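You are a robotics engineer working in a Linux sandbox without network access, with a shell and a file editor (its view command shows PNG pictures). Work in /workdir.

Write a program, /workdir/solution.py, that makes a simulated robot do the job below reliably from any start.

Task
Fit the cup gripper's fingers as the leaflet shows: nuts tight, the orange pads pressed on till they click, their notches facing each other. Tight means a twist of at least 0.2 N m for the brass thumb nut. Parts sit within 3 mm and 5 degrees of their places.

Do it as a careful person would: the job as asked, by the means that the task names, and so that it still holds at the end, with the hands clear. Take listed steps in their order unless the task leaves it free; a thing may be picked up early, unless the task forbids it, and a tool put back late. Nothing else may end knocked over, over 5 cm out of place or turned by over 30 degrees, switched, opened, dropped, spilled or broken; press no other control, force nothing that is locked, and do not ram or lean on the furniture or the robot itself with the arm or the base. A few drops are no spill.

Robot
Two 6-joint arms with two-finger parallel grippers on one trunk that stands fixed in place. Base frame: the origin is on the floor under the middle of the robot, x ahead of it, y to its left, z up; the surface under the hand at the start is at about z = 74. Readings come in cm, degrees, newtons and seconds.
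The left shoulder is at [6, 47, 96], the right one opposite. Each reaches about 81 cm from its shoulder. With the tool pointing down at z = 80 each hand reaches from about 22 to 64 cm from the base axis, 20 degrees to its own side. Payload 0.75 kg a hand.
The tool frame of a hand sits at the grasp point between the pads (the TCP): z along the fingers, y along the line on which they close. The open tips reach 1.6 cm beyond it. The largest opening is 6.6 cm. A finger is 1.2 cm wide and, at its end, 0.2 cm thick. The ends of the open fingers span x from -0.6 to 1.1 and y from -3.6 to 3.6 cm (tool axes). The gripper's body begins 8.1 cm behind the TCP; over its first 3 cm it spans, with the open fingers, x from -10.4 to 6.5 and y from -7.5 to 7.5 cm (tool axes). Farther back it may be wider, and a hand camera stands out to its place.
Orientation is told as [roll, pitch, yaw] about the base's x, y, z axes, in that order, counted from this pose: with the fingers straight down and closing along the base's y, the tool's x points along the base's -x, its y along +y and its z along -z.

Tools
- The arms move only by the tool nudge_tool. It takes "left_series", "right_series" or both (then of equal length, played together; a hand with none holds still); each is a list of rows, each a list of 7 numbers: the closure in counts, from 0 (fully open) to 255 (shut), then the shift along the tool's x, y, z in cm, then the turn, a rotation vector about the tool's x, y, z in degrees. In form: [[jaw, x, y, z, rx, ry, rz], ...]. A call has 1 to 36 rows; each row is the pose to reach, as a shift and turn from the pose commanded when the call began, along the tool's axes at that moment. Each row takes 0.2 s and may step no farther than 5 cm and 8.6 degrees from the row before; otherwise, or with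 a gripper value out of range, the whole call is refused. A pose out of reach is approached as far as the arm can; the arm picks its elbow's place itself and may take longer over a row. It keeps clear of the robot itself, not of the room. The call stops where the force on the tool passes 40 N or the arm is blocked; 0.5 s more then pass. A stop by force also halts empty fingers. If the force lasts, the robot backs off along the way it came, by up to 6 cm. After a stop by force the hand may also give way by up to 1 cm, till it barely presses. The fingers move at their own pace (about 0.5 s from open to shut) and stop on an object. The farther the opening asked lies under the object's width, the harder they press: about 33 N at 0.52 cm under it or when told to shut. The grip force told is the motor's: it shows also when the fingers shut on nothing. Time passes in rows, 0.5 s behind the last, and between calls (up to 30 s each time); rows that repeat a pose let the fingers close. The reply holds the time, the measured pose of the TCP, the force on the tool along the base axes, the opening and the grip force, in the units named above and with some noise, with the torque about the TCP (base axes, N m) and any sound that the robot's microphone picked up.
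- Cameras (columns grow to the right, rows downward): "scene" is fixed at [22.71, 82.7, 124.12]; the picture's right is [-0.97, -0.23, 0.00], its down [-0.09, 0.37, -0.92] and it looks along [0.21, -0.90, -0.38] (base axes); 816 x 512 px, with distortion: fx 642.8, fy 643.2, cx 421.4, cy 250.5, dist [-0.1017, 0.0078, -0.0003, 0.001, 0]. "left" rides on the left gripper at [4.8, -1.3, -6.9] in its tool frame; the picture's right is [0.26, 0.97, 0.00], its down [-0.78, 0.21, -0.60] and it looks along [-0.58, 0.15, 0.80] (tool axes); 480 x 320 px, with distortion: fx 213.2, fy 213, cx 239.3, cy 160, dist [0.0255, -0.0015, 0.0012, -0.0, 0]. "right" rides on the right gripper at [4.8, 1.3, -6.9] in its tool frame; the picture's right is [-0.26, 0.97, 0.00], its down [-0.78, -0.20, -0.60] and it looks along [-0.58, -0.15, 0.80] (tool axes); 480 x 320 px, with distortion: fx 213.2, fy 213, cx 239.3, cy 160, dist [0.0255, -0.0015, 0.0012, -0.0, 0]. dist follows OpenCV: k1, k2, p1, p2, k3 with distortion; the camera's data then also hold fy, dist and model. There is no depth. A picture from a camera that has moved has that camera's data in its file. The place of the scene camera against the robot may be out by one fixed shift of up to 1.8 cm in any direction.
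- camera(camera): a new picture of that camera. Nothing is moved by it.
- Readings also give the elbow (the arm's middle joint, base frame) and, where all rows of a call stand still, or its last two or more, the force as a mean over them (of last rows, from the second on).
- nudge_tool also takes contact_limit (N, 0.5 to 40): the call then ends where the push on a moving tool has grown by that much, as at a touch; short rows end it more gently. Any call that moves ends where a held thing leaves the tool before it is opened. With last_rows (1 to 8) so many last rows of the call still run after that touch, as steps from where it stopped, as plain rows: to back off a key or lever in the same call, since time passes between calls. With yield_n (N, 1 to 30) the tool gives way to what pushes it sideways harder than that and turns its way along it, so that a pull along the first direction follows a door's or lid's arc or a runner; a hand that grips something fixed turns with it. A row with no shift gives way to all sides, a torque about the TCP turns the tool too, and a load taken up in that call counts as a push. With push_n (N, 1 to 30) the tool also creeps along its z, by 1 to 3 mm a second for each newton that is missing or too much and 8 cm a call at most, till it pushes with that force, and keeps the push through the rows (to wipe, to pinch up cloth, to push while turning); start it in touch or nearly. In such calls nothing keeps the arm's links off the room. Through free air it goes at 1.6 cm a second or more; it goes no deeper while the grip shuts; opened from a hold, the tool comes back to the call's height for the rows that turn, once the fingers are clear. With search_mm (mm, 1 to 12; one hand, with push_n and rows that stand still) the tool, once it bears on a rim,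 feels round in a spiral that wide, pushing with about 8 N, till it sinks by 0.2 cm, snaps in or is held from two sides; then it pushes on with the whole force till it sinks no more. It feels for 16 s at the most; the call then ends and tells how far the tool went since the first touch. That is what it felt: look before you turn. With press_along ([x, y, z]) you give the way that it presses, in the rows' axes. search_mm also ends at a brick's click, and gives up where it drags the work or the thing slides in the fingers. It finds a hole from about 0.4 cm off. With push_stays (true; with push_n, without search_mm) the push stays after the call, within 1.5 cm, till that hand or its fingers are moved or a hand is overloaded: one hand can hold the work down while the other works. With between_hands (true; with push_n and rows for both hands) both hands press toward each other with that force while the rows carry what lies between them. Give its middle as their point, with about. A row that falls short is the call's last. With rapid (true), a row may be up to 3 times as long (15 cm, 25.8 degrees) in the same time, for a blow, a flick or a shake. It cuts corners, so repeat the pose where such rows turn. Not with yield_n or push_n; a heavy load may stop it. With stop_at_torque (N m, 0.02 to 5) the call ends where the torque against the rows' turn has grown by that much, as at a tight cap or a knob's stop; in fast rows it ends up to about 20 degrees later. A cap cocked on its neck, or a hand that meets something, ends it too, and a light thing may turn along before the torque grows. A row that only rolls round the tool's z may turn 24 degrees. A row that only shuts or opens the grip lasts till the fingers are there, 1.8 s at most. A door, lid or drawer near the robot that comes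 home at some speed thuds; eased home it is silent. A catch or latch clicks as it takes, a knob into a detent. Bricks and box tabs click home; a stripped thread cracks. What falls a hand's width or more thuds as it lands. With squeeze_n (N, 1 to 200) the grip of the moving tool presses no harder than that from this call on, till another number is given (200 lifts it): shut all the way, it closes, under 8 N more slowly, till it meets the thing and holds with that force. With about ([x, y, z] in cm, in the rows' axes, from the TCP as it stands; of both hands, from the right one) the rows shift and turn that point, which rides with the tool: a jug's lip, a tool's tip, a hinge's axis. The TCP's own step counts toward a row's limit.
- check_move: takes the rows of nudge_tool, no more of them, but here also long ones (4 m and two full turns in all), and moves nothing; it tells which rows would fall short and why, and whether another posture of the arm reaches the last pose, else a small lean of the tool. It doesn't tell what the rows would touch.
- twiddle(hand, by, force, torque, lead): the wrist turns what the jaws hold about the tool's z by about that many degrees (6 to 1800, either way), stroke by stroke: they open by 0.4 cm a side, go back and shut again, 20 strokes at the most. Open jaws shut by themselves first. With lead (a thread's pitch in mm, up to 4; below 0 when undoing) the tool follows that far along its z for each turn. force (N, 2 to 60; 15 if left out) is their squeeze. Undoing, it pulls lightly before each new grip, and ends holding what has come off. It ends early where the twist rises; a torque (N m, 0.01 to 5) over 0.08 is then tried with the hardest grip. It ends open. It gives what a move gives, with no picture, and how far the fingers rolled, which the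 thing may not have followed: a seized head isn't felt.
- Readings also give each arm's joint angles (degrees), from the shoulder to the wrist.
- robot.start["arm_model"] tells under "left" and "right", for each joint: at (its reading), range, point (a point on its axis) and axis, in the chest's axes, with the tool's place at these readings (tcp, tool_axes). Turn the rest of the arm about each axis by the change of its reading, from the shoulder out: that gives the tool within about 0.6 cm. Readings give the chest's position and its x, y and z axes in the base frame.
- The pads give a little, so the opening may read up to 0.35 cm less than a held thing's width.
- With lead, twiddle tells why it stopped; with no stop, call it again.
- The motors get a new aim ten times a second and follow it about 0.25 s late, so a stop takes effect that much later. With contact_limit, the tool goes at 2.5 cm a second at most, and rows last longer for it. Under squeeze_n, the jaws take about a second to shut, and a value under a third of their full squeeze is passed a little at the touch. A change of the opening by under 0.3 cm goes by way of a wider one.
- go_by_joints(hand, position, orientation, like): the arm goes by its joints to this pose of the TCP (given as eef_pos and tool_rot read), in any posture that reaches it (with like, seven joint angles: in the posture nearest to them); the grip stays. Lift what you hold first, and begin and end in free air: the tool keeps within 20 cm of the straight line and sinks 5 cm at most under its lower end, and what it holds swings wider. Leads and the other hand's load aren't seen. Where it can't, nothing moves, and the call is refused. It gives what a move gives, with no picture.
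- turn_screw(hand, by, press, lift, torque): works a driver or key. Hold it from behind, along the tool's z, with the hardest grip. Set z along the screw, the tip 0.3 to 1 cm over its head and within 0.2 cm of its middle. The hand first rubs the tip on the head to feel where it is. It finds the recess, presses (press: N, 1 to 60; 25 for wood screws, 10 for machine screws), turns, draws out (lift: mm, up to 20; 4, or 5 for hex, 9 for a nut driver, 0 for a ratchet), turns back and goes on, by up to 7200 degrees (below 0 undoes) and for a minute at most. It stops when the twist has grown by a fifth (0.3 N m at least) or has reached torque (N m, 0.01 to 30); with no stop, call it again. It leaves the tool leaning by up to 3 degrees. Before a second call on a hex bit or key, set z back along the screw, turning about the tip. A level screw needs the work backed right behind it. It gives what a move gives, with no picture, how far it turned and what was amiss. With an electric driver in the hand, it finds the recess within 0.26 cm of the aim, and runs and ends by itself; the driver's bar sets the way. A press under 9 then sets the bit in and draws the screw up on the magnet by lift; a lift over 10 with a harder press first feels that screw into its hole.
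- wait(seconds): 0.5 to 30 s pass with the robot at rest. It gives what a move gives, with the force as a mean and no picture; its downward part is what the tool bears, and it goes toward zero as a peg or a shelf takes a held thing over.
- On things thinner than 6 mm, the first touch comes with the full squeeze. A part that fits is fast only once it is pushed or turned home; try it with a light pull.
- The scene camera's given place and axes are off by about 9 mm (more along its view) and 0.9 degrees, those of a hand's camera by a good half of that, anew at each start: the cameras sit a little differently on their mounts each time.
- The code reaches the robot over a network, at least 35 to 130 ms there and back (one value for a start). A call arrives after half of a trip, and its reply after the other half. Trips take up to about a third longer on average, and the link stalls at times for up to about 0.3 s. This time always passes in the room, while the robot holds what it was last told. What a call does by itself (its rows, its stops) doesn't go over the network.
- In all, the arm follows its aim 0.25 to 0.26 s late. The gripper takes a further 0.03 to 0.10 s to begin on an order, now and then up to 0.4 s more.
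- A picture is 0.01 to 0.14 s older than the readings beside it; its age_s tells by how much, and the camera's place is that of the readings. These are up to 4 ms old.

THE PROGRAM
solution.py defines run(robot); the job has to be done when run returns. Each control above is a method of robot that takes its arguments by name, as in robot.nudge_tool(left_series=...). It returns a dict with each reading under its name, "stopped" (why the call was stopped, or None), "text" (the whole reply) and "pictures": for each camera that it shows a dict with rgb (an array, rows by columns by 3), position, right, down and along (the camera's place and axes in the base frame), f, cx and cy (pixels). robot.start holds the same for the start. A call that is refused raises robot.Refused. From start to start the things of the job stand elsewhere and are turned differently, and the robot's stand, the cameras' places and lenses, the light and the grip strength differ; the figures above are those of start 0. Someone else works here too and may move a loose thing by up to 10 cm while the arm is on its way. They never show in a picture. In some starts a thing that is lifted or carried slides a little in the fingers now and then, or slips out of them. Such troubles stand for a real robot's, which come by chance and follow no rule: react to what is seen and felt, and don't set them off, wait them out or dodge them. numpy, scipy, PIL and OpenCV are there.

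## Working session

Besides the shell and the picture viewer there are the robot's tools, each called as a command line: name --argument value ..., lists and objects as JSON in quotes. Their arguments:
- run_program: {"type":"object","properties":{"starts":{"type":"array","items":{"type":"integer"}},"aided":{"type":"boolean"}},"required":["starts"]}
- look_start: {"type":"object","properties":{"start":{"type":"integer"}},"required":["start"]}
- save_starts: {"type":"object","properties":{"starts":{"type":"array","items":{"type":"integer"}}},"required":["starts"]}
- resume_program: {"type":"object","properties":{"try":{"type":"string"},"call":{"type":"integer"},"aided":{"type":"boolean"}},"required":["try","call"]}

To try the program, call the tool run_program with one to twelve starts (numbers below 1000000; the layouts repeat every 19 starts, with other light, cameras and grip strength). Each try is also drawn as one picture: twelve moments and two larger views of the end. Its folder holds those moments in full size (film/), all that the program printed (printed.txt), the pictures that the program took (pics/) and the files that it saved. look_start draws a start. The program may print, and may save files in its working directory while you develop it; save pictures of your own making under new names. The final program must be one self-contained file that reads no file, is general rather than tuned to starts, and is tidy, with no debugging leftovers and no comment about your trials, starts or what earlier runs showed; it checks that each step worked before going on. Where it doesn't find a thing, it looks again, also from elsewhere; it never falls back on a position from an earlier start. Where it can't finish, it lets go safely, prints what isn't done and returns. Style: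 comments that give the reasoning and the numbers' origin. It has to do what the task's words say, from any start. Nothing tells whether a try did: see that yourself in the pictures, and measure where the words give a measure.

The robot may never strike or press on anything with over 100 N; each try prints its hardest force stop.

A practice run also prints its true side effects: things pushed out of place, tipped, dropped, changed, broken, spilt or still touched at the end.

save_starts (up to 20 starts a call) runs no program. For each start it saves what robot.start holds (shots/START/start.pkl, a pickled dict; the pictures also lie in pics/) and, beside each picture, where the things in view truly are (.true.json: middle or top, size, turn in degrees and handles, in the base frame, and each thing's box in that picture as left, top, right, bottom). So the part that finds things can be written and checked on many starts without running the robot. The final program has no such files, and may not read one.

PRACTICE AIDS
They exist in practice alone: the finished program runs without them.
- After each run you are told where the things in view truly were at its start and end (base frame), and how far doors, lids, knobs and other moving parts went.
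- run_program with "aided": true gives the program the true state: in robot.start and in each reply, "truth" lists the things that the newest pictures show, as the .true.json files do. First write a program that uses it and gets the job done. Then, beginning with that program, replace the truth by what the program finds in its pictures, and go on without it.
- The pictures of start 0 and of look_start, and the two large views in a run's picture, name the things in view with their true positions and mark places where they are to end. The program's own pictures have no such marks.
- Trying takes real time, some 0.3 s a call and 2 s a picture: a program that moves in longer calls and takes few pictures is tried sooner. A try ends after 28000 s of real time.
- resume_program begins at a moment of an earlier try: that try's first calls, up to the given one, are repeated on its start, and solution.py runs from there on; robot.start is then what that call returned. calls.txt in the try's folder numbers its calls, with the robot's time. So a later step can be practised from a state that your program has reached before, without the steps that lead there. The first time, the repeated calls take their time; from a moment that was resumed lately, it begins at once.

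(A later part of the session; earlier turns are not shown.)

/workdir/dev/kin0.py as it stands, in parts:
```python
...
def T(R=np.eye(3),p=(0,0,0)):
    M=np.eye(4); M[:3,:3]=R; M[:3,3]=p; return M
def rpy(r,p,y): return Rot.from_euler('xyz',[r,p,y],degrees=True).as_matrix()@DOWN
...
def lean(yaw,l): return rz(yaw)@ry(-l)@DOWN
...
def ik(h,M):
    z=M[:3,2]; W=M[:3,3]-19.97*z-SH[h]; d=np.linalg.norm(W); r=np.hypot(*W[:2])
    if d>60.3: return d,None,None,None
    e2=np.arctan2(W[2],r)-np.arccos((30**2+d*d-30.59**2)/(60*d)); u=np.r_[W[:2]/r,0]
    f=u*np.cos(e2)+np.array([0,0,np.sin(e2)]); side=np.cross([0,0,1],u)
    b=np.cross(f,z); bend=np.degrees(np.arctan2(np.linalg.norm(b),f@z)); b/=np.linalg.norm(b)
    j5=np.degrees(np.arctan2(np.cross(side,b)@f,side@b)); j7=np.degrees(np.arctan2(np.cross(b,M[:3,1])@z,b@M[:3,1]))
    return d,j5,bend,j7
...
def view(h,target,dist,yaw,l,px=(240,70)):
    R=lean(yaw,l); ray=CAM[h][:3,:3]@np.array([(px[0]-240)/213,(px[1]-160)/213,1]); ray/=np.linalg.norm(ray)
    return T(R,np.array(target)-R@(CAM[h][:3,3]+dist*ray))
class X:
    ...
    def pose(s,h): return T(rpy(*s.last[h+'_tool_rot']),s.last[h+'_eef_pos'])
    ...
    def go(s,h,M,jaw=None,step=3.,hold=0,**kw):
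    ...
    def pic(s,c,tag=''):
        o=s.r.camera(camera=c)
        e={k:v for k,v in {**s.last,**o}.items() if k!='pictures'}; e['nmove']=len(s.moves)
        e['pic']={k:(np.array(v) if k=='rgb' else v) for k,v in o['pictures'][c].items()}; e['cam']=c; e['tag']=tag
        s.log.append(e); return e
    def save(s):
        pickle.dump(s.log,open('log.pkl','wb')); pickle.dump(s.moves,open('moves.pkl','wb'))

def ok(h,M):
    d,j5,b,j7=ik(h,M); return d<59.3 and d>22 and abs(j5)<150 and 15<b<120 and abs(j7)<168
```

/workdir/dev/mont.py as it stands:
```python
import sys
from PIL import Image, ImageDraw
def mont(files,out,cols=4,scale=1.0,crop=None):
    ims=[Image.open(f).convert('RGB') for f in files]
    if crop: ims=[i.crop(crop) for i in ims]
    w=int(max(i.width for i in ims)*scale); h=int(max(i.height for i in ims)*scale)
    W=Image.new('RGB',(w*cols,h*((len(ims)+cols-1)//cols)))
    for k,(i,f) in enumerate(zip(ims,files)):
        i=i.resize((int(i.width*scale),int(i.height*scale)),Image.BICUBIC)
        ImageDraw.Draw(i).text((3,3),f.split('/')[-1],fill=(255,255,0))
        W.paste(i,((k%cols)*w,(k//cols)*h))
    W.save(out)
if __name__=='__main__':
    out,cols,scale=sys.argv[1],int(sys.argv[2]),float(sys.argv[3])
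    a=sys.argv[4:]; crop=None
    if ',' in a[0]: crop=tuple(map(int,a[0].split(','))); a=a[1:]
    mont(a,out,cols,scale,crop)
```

```bash
cd /workdir; python3 dev/mont.py /tmp/a.png 4 1 $(ls runs/004_start2/pics/*left.png | sed -n '2,21p'); python3 - <<'EOF'
import sys; sys.path.insert(0,'/workdir/dev')
from kin0 import *
np.set_printoptions(suppress=True,linewidth=200)
Mv=pickle.load(open('runs/004_start2/moves.pkl','rb'))
prev=None
for h,rows,o in Mv:
    M=T(rpy(*o[h+'_tool_rot']),o[h+'_eef_pos'])
    if h=='left' and len(rows)==1: print(rows[0][1:4],(np.linalg.inv(prev)@M)[:3,3].round(2),o['left_joint angles'],o['left_ft_force'])
    prev=M
print(Mv[1][2].keys())
EOF
```

```text
[0.1, 0.0, 0.0] [ 0.12 -0.04 -0.01] [47.7, 16.8, 0.0, 83.0, 0.1, 70.0, 1.6] [5.2, -6.5, 0.6]
[0.1, 0.0, 0.0] [ 0.14 -0.   -0.01] [47.7, 16.5, 0.0, 83.5, 0.1, 69.8, 1.7] [3.7, -4.6, 0.8]
[0.1, 0.0, 0.0] [ 0.12  0.02 -0.  ] [47.7, 16.3, 0.0, 83.8, 0.1, 69.7, 1.7] [4.4, -4.8, 0.8]
[0.2, 0.0, 0.0] [ 0.18  0.03 -0.04] [47.7, 15.9, 0.0, 84.4, 0.1, 69.5, 1.7] [4.4, -4.8, 1.1]
[0.2, 0.0, 0.0] [ 0.27 -0.02  0.06] [47.7, 15.5, 0.0, 85.2, 0.1, 69.1, 1.7] [4.4, -5.1, 0.7]
[-0.1, 0.0, 0.0] [ 0.01 -0.   -0.  ] [47.7, 15.5, 0.0, 85.3, 0.1, 69.1, 1.7] [2.1, -3.5, 0.5]
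[-0.1, 0.0, 0.0] [ 0.03  0.01 -0.01] [47.7, 15.4, 0.0, 85.3, 0.1, 69.2, 1.7] [1.1, -1.4, -0.9]
[-0.2, 0.0, 0.0] [-0.05  0.01 -0.16] [47.7, 15.4, 0.0, 85.0, 0.1, 69.4, 1.7] [-2.2, 1.9, -1.9]
[-0.2, 0.0, 0.0] [-0.24  0.   -0.27] [47.7, 15.4, 0.0, 84.4, 0.1, 69.7, 1.7] [-2.5, 3.6, -2.2]
[-0.3, 0.0, 0.0] [-0.29 -0.01 -0.25] [47.7, 15.6, 0.0, 83.6, 0.1, 70.1, 1.8] [-4.1, 4.9, -1.2]
[0.5, 0.0, 0.0] [0.07 0.01 0.2 ] [47.7, 15.7, 0.0, 84.0, 0.1, 69.7, 1.8] [2.6, -3.1, 0.8]
[0.0, 0.1, 0.0] [0.05 0.02 0.07] [47.7, 15.7, 0.0, 84.1, 0.1, 69.6, 1.8] [3.6, -3.0, 1.4]
[0.0, 0.1, 0.0] [0.02 0.   0.03] [47.6, 15.6, 0.0, 84.1, 0.1, 69.6, 1.8] [2.3, -3.5, 0.0]
[0.0, 0.1, 0.0] [ 0.    0.08 -0.  ] [47.5, 15.6, 0.0, 84.2, 0.1, 69.6, 1.8] [2.8, -2.0, 1.1]
[0.0, 0.2, 0.0] [-0.01  0.27 -0.01] [47.2, 15.6, 0.0, 84.2, 0.1, 69.6, 1.8] [2.4, -2.4, 1.2]
[0.0, 0.2, 0.0] [-0.    0.23  0.01] [46.9, 15.6, 0.0, 84.2, 0.2, 69.6, 1.5] [2.6, -3.4, 0.9]
[0.0, -0.1, 0.0] [-0.01  0.    0.03] [46.9, 15.6, 0.0, 84.3, 0.2, 69.4, 1.5] [2.6, -3.5, 2.1]
[0.0, -0.1, 0.0] [ 0. -0.  0.] [46.9, 15.6, 0.0, 84.3, 0.2, 69.4, 1.5] [2.3, -1.5, 0.8]
[0.0, -0.2, 0.0] [ 0.01 -0.06 -0.  ] [47.0, 15.6, 0.0, 84.3, 0.2, 69.4, 1.5] [0.7, -0.6, -1.1]
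[0.0, -0.2, 0.0] [ 0.02 -0.25 -0.  ] [47.2, 15.6, 0.0, 84.3, 0.2, 69.4, 1.7] [1.2, -1.4, 0.2]
[0.0, -0.3, 0.0] [ 0.   -0.23 -0.01] [47.5, 15.6, 0.0, 84.3, 0.1, 69.4, 2.0] [2.1, -1.1, 0.3]
[0.0, 0.5, 0.0] [ 0.01  0.06 -0.  ] [47.5, 15.6, 0.0, 84.3, 0.1, 69.4, 2.0] [3.0, -2.6, 1.5]
[0.0, 0.0, 0.1] [-0.01  0.01  0.  ] [47.5, 15.6, 0.0, 84.3, 0.1, 69.4, 2.0] [2.5, -2.6, 0.8]
[0.0, 0.0, 0.1] [-0.02  0.    0.03] [47.5, 15.6, 0.0, 84.4, 0.1, 69.2, 2.0] [2.5, -4.4, 1.4]
[0.0, 0.0, 0.1] [-0.01  0.01  0.  ] [47.5, 15.6, 0.0, 84.4, 0.1, 69.2, 2.0] [1.9, -4.0, 1.3]
[0.0, 0.0, 0.2] [-0.03  0.    0.06] [47.4, 15.6, 0.0, 84.5, 0.1, 68.9, 2.0] [0.9, -2.5, 1.2]
[0.0, 0.0, 0.2] [0.01 0.01 0.08] [47.4, 15.6, 0.0, 84.7, 0.1, 68.7, 2.0] [1.2, -3.2, 2.3]
[0.0, 0.0, -0.1] [0.03 0.01 0.03] [47.4, 15.6, 0.0, 84.7, 0.1, 68.7, 2.0] [0.6, -1.0, 0.6]
[0.0, 0.0, -0.1] [ 0.06 -0.   -0.  ] [47.4, 15.6, 0.0, 84.8, 0.1, 68.8, 2.0] [0.7, -0.9, -0.5]
[0.0, 0.0, -0.2] [0.09 0.03 0.01] [47.4, 15.6, 0.0, 84.8, 0.1, 69.1, 2.0] [0.2, -0.5, -1.6]
[0.0, 0.0, -0.2] [ 0.09  0.01 -0.03] [47.4, 15.6, 0.0, 84.7, 0.1, 69.4, 2.0] [-1.1, 0.5, -2.1]
[0.0, 0.0, -0.3] [ 0.15  0.02 -0.01] [47.4, 15.6, 0.0, 84.7, 0.1, 69.8, 2.0] [-0.7, 0.3, -1.9]
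[0.0, 0.0, 0.5] [-0.18 -0.03 -0.03] [47.4, 15.5, 0.0, 84.7, 0.1, 69.3, 2.0] [-0.1, -0.9, 0.3]
[0.2201057513336515, 0.16011087629897958, 0.004238575305592462] [0.18 0.27 0.02] [5.4, -32.0, 0.0, 127.0, 0.2, 84.7, 5.2] [2.5, 1.1, 0.3]
dict_keys(['stopped', 'text', 'time_s', 'left_eef_pos', 'left_tool_rot', 'left_ft_force', 'left_moment', 'left_grip_width', 'left_grasp_force', 'left_joint angles', 'left_elbow', 'right_eef_pos', 'right_tool_rot', 'right_ft_force', 'right_moment', 'right_grip_width', 'right_grasp_force', 'right_joint angles', 'right_elbow', "left joints allow a turn about the tool's z of", 'chest position', 'chest axes', 'truth'])
```

View /tmp/a.png

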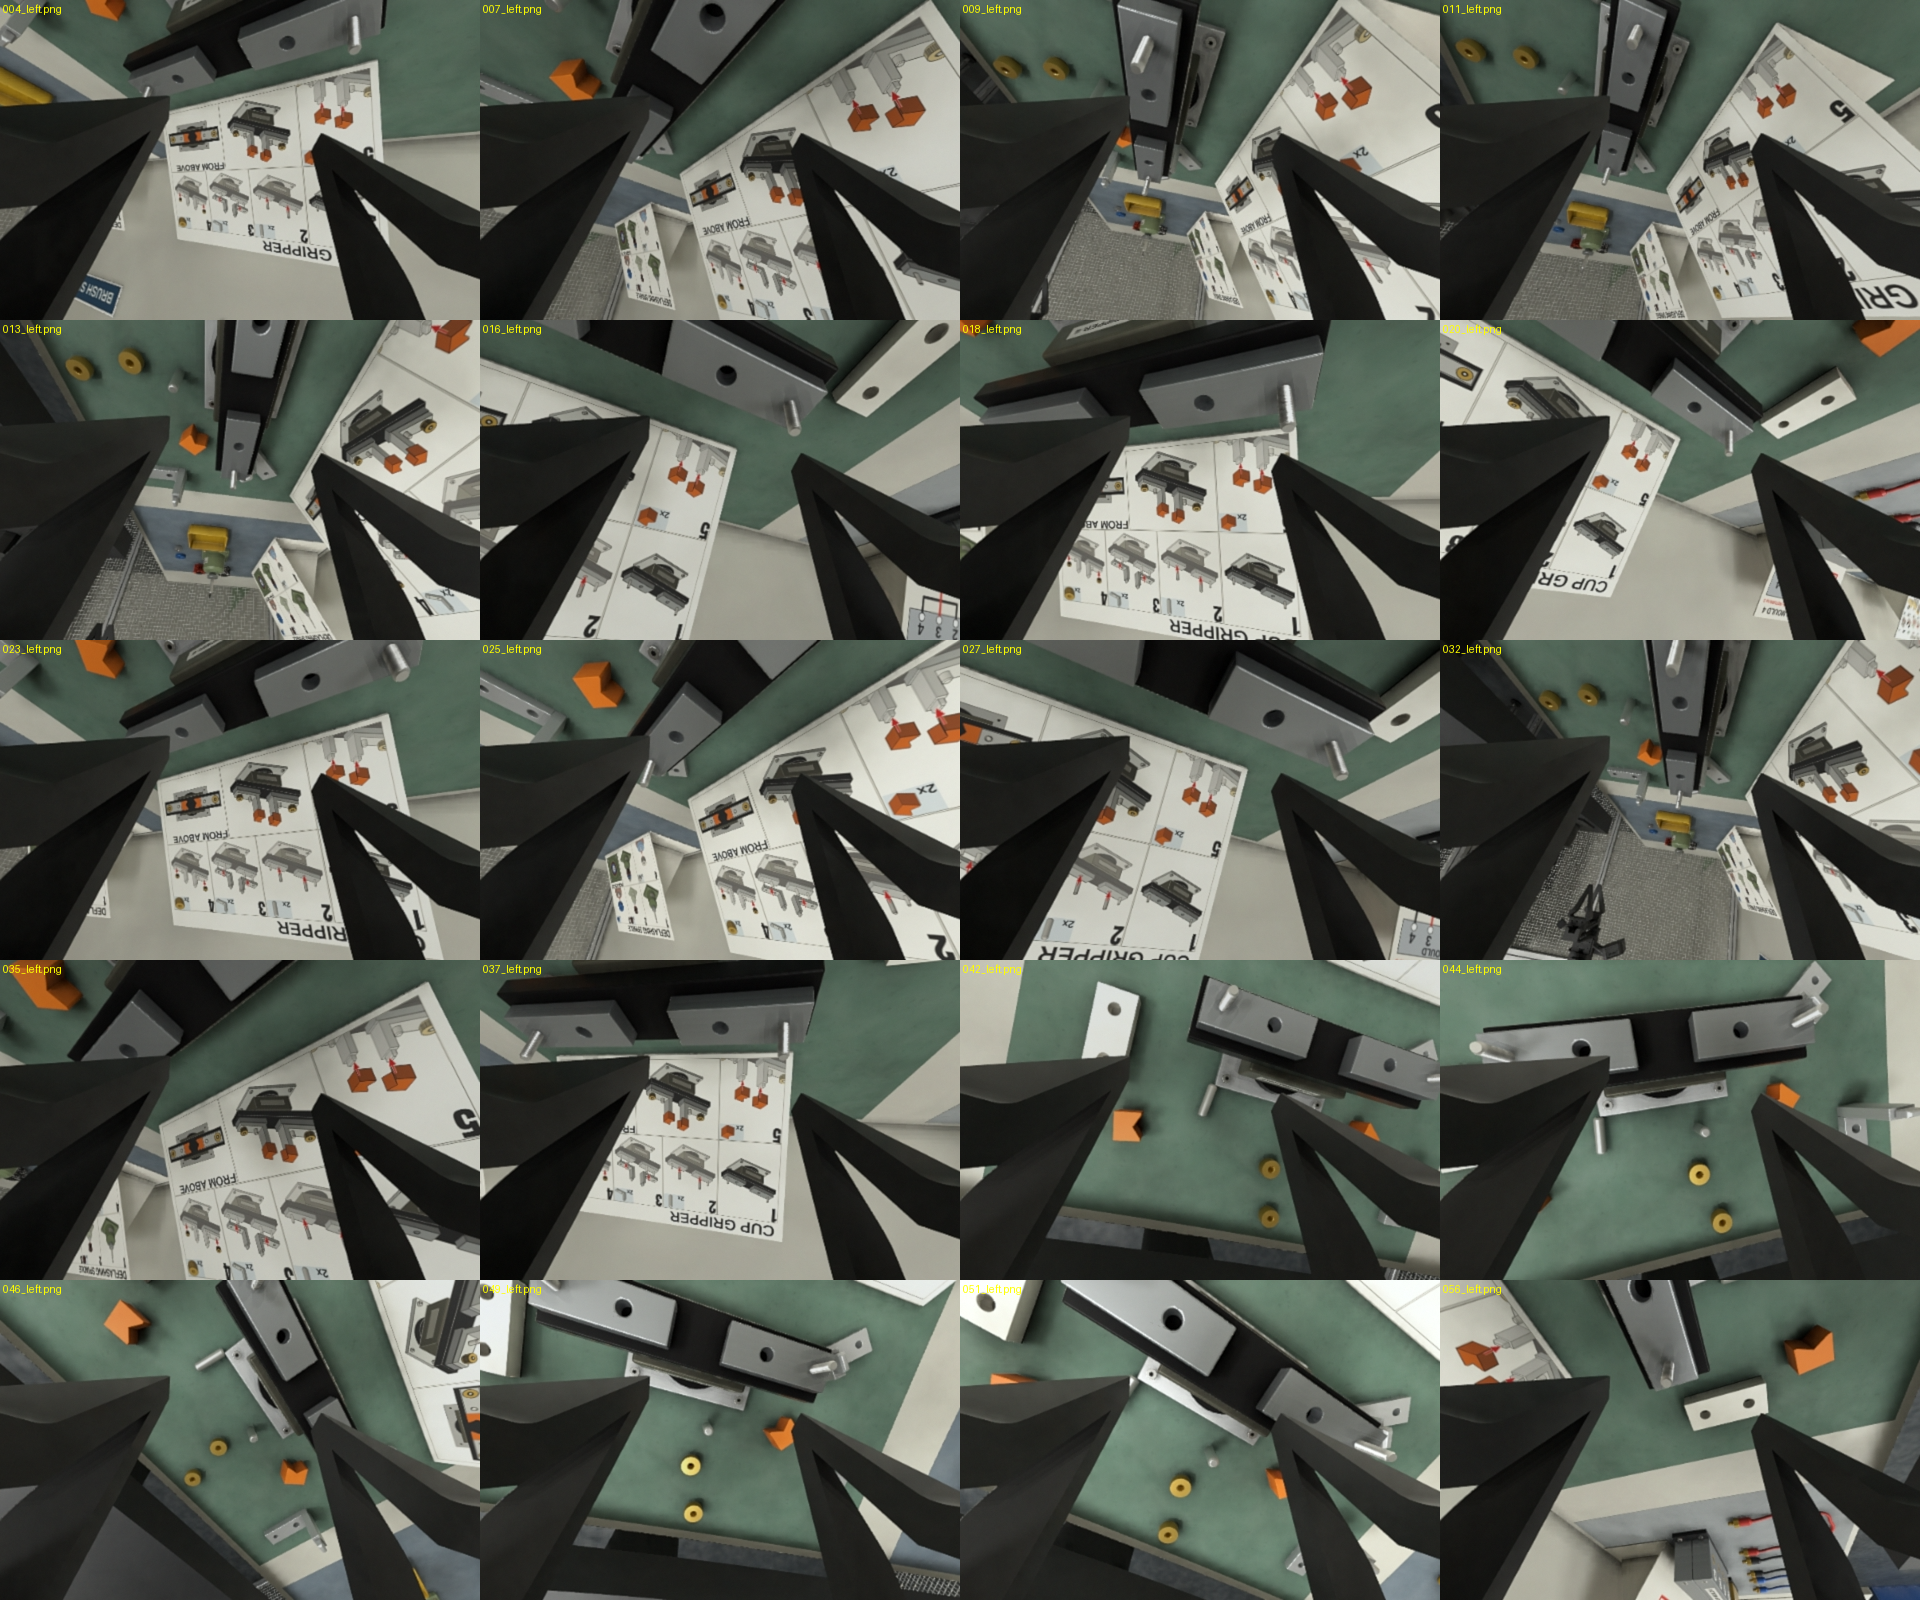

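```bash
cd /workdir; cat dev/kin0.py > solution.py; cat >> solution.py <<'EOF'
def run(robot):
    x=X(robot)
    rng=np.random.default_rng(1)
    tr=robot.camera(camera='scene')['truth']
    park={'left':T(lean(0,0),[25,45,102]),'right':T(lean(0,0),[25,-45,102])}
    if robot.start['pictures']['scene']['position'][1]>0:
        x.go('right',park['right'])
        x.go('left',T(lean(0,0),[33,44,97])); x.go('left',T(lean(0,0),[33,44,97]))
        j=x.last['left_joint angles'][6]
        x.go('left',T(lean(150,0),[33,44,97]))
        for k in range(15):
            x.pic('scene','sil'); x.rows('left',[[0,0,0,0,0,0,22.5]]*2)
        x.go('left',T(lean(0,0),[33,44,97]))
        for h in('left','right'):
          for j in (255,215,175,135,95,50,0):
            x.rows(h,[[j,0,0,0,0,0,0]]*2); x.pic(h,'jaw')
        x.save(); return
    for h,o,sg in(('left','right',1),('right','left',-1)):
        x.go(o,park[o])
        for t in tr:
            c=np.array(t['centre'])
            if t['name'] not in('steel dowel','gripper finger','brass thumb nut','finger pad','dowel block') or c[0]>52 or c[1]*sg<(0 if t['name']!='finger pad' else -1): continue
            if t['name']=='gripper finger' and c[0]>40: continue
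            n=0; tries=0; N={'gripper finger':9,'finger pad':5,'dowel block':2}.get(t['name'],3); Ms=[]
            while n<N and tries<5000:
                tries+=1
                yaw=-sg*45+rng.uniform(-165,165); l=rng.uniform(-30,35)
                M=view(h,c,rng.uniform(11,17),yaw,l,(240+rng.uniform(-20,20),rng.uniform(50,110)))
                pts=np.array([[0,4,1.6,1],[0,-4,1.6,1],[7,3,-6,1],[7,-3,-6,1],[-10.4,2,-8,1],[-10.4,-2,-8,1],[0,7.5,-8,1],[0,-7.5,-8,1]])@M.T
                if not ok(h,M) or pts[:2,2].min()<(83.5 if t['name']=='gripper finger' else 80) or pts[2:,2].min()<(85 if pts[:,0].max()<50 else 89) or pts[:2,0].max()>51: continue
                Ms.append(M); n+=1
            Ms.sort(key=lambda M:ik(h,M)[3])
            for M in Ms:
                C=x.pose(h); C[2,3]+=6; U=M.copy(); U[2,3]+=6
                if ok(h,C) and ok(h,U) and C[2,3]<100: x.go(h,C); x.go(h,U)
                x.go(h,M,hold=1); x.pic(h,t['name'])
        C=x.pose(h); C[2,3]+=6; x.go(h,C)
        x.go(h,park[h])
    x.save()
EOF
```

```text
(no output)
```

run_program --starts '[1,8]' --aided true

```text
start 1: the program ran to its end; ended at 52 s after 66 calls; force stops 0; side effects: none; picture: runs/005_start1/film.png
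truly, at the start (base frame, cm): steel dowel middle [42.4, -2.5, 76.2], turned -83.0 degrees; gripper finger middle [34.4, -1.5, 78.0], turned -86.0 degrees; steel dowel middle [32.6, 32.9, 76.2], turned 15.0 degrees; gripper finger middle [54.6, -3.7, 78.0], turned 2.0 degrees; brass thumb nut middle [54.9, 21.1, 74.8], turned -117.0 degrees; finger pad middle [43.3, -19.6, 75.5], turned -100.0 degrees; brass thumb nut middle [36.9, 28.3, 74.8], turned 177.0 degrees; finger pad middle [27.6, 3.0, 75.5], turned 29.0 degrees; dowel block middle [41.8, 34.5, 75.1], turned -90.0 degrees
truly, at the end (base frame, cm): steel dowel middle [42.4, -2.5, 76.2], turned -83.0 degrees; gripper finger middle [34.4, -1.5, 78.0], turned -86.0 degrees; steel dowel middle [32.6, 32.9, 76.2], turned 15.0 degrees; gripper finger middle [54.6, -3.7, 78.0], turned 2.0 degrees; brass thumb nut middle [54.9, 21.1, 74.8], turned -117.0 degrees; finger pad middle [43.3, -19.6, 75.5], turned -100.0 degrees; brass thumb nut middle [36.9, 28.3, 74.8], turned 177.0 degrees; finger pad middle [27.6, 3.0, 75.5], turned 29.0 degrees; dowel block middle [41.8, 34.5, 75.1], turned -90.0 degrees; scrap tray middle [41.3, -43.0, 75.6], turned -90.0 degrees; red coupler middle [44.4, 66.5, 74.9], turned 0.0 degrees; clamp flange middle [30.3, -67.0, 74.5], turned -90.0 degrees; new brush middle [38.3, -78.0, 76.0], turned -90.0 degrees
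.1, -28.4] F [2.0, -0.8, 0.7] w 6.6 0.0 stop None
rows left t 20.8 pos [32.86, 44.09, 96.96] rot [0.1, -0.1, -51.0] F [2.6, -0.7, 0.7] w 6.6 0.1 stop None
rows left t 21.9 pos [32.86, 44.09, 96.96] rot [0.2, 0.0, -73.5] F [2.7, -0.9, 0.7] w 6.6 0.0 stop None
rows left t 23.1 pos [32.94, 44.09, 96.95] rot [0.4, 0.0, -96.0] F [2.3, -0.2, 0.4] w 6.6 0.1 stop None
rows left t 24.2 pos [32.88, 44.08, 96.95] rot [0.2, 0.1, -118.5] F [1.1, -0.5, -0.5] w 6.6 0.0 stop None
rows left t 25.4 pos [32.88, 44.08, 96.95] rot [0.2, 0.2, -141.0] F [1.1, -0.8, 0.3] w 6.6 0.0 stop None
rows left t 26.6 pos [32.89, 44.08, 96.95] rot [0.1, 0.2, -163.6] F [1.6, -0.7, -0.5] w 6.6 0.0 stop None
rows left t 27.6 pos [32.85, 43.96, 96.97] rot [-0.2, 0.2, 178.6] F [-0.3, 0.2, -1.6] w 6.6 0.1 stop None
rows left t 29.2 pos [32.81, 43.97, 96.97] rot [0.2, 0.5, -82.5] F [1.3, 0.3, -1.4] w 6.6 0.0 stop None
goal [33. 44. 97.] [0. 0. 0.] rows left t 32.1 pos [32.74, 43.85, 96.91] rot [-0.1, 0.3, -0.2] F [-3.1, 1.0, -1.3] w 6.6 0.1 stop None
rows left t 33.6 pos [32.74, 43.83, 96.93] rot [-0.1, 0.3, 0.2] F [-1.9, 0.6, -1.8] w 0.01 22.5 stop None
rows left t 35.0 pos [32.77, 43.8, 96.94] rot [-0.3, 0.2, 0.2] F [-1.0, -1.3, -1.1] w 0.99 0.0 stop None
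rows left t 36.4 pos [32.77, 43.81, 96.96] rot [-0.3, 0.3, 0.2] F [-2.7, 0.2, -0.8] w 2.09 0.1 stop None
rows left t 37.7 pos [32.77, 43.83, 96.98] rot [-0.2, 0.2, 0.2] F [-1.8, 0.4, -0.1] w 3.11 0.1 stop None
rows left t 39.3 pos [32.79, 43.84, 96.99] rot [-0.2, 0.2, 0.2] F [-2.2, -1.3, 0.2] w 4.09 0.1 stop None
rows left t 40.7 pos [32.8, 43.84, 97.0] rot [-0.2, 0.2, 0.1] F [-0.9, 0.4, -1.2] w 5.3 0.1 stop None
rows left t 42.0 pos [32.82, 43.85, 97.01] rot [-0.2, 0.1, 0.1] F [-0.8, 0.5, -0.6] w 6.59 0.1 stop None
rows right t 43.6 pos [24.92, -45.01, 101.64] rot [1.1, 0.0, 0.0] F [2.2, -0.8, 1.4] w 0.0 24.3 stop None
rows right t 44.9 pos [24.9, -44.99, 101.64] rot [1.1, 0.0, 0.0] F [-0.1, 0.2, 0.0] w 1.0 0.1 stop None
rows right t 46.3 pos [24.93, -44.88, 101.63] rot [1.4, 0.0, 0.0] F [1.0, 0.9, 0.6] w 2.11 0.1 stop None
rows right t 47.5 pos [24.94, -44.99, 101.63] rot [1.2, -0.1, 0.0] F [1.5, -0.5, 0.9] w 3.09 0.0 stop None
rows right t 48.9 pos [24.92, -44.97, 101.63] rot [1.2, 0.0, 0.0] F [-1.2, 0.2, -0.2] w 4.11 0.0 stop None
rows right t 50.2 pos [24.91, -44.95, 101.62] rot [1.3, 0.1, 0.0] F [-1.4, 1.1, -1.0] w 5.32 0.1 stop None
rows right t 51.6 pos [24.97, -44.93, 101.58] rot [1.3, -0.1, 0.0] F [2.1, 0.3, 1.3] w 6.59 0.2 stop None

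start 8: the program ran to its end; ended at 126 s after 105 calls; force stops 0; side effects: none; picture: runs/005_start8/film.png
truly, at the start (base frame, cm): steel dowel middle [42.3, -7.4, 76.2], turned 0.0 degrees; gripper finger middle [35.9, 19.6, 78.0], turned -61.0 degrees; steel dowel middle [66.4, 24.1, 76.2], turned 160.0 degrees; gripper finger middle [44.1, 7.2, 78.0], turned -101.0 degrees; brass thumb nut middle [48.4, -27.6, 74.8], turned 136.0 degrees; finger pad middle [54.8, -18.8, 75.5], turned -37.0 degrees; brass thumb nut middle [51.6, -12.4, 74.8], turned -158.0 degrees; finger pad middle [37.7, 2.9, 75.5], turned 109.0 degrees; dowel block middle [51.8, 24.5, 75.1], turned -90.0 degrees
truly, at the end (base frame, cm): steel dowel middle [42.3, -7.4, 76.2], turned 0.0 degrees; gripper finger middle [35.9, 19.6, 78.0], turned -61.0 degrees; steel dowel middle [66.4, 24.1, 76.2], turned 160.0 degrees; gripper finger middle [44.1, 7.2, 78.0], turned -101.0 degrees; brass thumb nut middle [48.4, -27.6, 74.8], turned 136.0 degrees; finger pad middle [54.8, -18.8, 75.5], turned -37.0 degrees; brass thumb nut middle [51.6, -12.4, 74.8], turned -158.0 degrees; finger pad middle [37.7, 2.9, 75.5], turned 109.0 degrees; scrap tray middle [51.3, -53.0, 75.6], turned -90.0 degrees; red coupler middle [54.4, 56.5, 74.9], turned 0.0 degrees; dowel block middle [51.8, 24.5, 75.1], turned -90.0 degrees
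 w 6.6 0.0 stop None
goal [ 49.45 -28.25  89.16] [  0.6   2.9 -19.5] rows right t 101.2 pos [48.87, -28.41, 87.59] rot [-0.6, 4.4, -19.6] F [-0.3, 0.2, -2.4] w 6.6 0.0 stop None
goal [ 47.88 -29.13  89.98] [ -0.   -5.7 -40.3] rows right t 102.3 pos [48.47, -29.5, 90.46] rot [0.6, -5.9, -40.9] F [5.5, 2.3, 0.4] w 6.6 0.0 stop None
goal [ 47.88 -29.13  83.98] [ -0.   -5.7 -40.3] rows right t 103.7 pos [48.1, -29.0, 85.13] rot [1.2, -6.5, -40.6] F [1.1, -0.6, 2.1] w 6.6 0.0 stop None
goal [ 48.1  -29.    91.13] [  1.2  -6.5 -40.6] rows right t 105.0 pos [47.52, -29.3, 89.53] rot [-0.6, -5.8, -40.7] F [-0.2, 0.1, -3.3] w 6.6 0.0 stop None
rows right t 106.5 pos [47.67, -29.26, 89.82] rot [-5.7, 1.5, 58.7] F [-0.2, -0.3, -2.4] w 6.6 0.0 stop None
rows right t 108.0 pos [47.74, -29.15, 89.86] rot [2.2, 5.5, 159.3] F [0.7, -0.1, -2.3] w 6.6 0.1 stop None
goal [ 48.17 -13.21  89.88] [   0.     8.  -162.2] rows right t 109.8 pos [48.05, -13.37, 90.69] rot [0.4, 8.7, -161.9] F [-4.9, -4.6, -0.2] w 6.6 0.1 stop None
goal [ 48.17 -13.21  83.88] [   0.     8.  -162.2] rows right t 111.2 pos [48.49, -12.73, 84.47] rot [-0.4, 8.8, -161.7] F [0.4, 1.2, 1.7] w 6.6 0.2 stop None
goal [ 48.49 -12.73  90.47] [  -0.4    8.8 -161.7] rows right t 112.4 pos [48.03, -13.07, 88.38] rot [0.4, 6.7, -162.1] F [0.1, -0.6, -2.2] w 6.6 0.1 stop None
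goal [ 49.37 -12.51  88.39] [  0.    6.  160.8] rows right t 113.9 pos [49.82, -12.61, 89.92] rot [-1.1, 6.7, 160.9] F [-6.6, -5.6, -0.5] w 6.6 0.0 stop None
goal [ 49.37 -12.51  82.39] [  0.    6.  160.8] rows right t 115.3 pos [49.72, -12.24, 82.99] rot [-0.6, 6.3, 160.5] F [1.0, 0.8, 1.1] w 6.6 0.2 stop None
goal [ 49.72 -12.24  88.99] [ -0.6   6.3 160.5] rows right t 116.3 pos [49.26, -12.62, 86.92] rot [1.3, 5.4, 160.3] F [0.0, -0.9, -1.9] w 6.6 0.1 stop None
rows right t 117.8 pos [49.25, -12.51, 87.12] rot [-5.3, 0.3, 61.4] F [-0.9, -1.3, -1.9] w 6.6 0.0 stop None
goal [ 50.53 -12.92  88.96] [0.  3.3 4.4] rows right t 120.0 pos [50.31, -12.39, 90.3] rot [0.8, 2.0, 4.5] F [-8.1, -5.8, -1.8] w 6.6 0.0 stop None
goal [ 50.53 -12.92  82.96] [0.  3.3 4.4] rows right t 121.3 pos [50.72, -12.66, 83.37] rot [0.6, 2.5, 3.8] F [0.8, 1.5, 0.7] w 6.6 0.0 stop None
goal [ 50.72 -12.66  89.37] [0.6 2.5 3.8] rows right t 122.5 pos [50.39, -12.9, 87.23] rot [-0.6, 4.5, 4.1] F [0.2, -0.2, -3.1] w 6.6 0.0 stop None
goal [ 25. -45. 102.] [0. 0. 0.] rows right t 126.2 pos [25.03, -44.94, 102.52] rot [1.5, -1.6, -0.3] F [2.9, 1.3, 1.7] w 6.6 0.0 stop None
```

```bash
cd /workdir; python3 dev/mont.py /tmp/a.png 4 1.25 60,0,420,340 $(ls runs/005_start1/pics/*scene.png | sed -n '3,14p'); ls runs/005_start8/pics/*png | wc -l;  python3 dev/mont.py /tmp/b.png 5 1.5 120,0,360,170 $(ls runs/005_start8/pics/*t.png | sed -n '3,32p')
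```

```text
29
```

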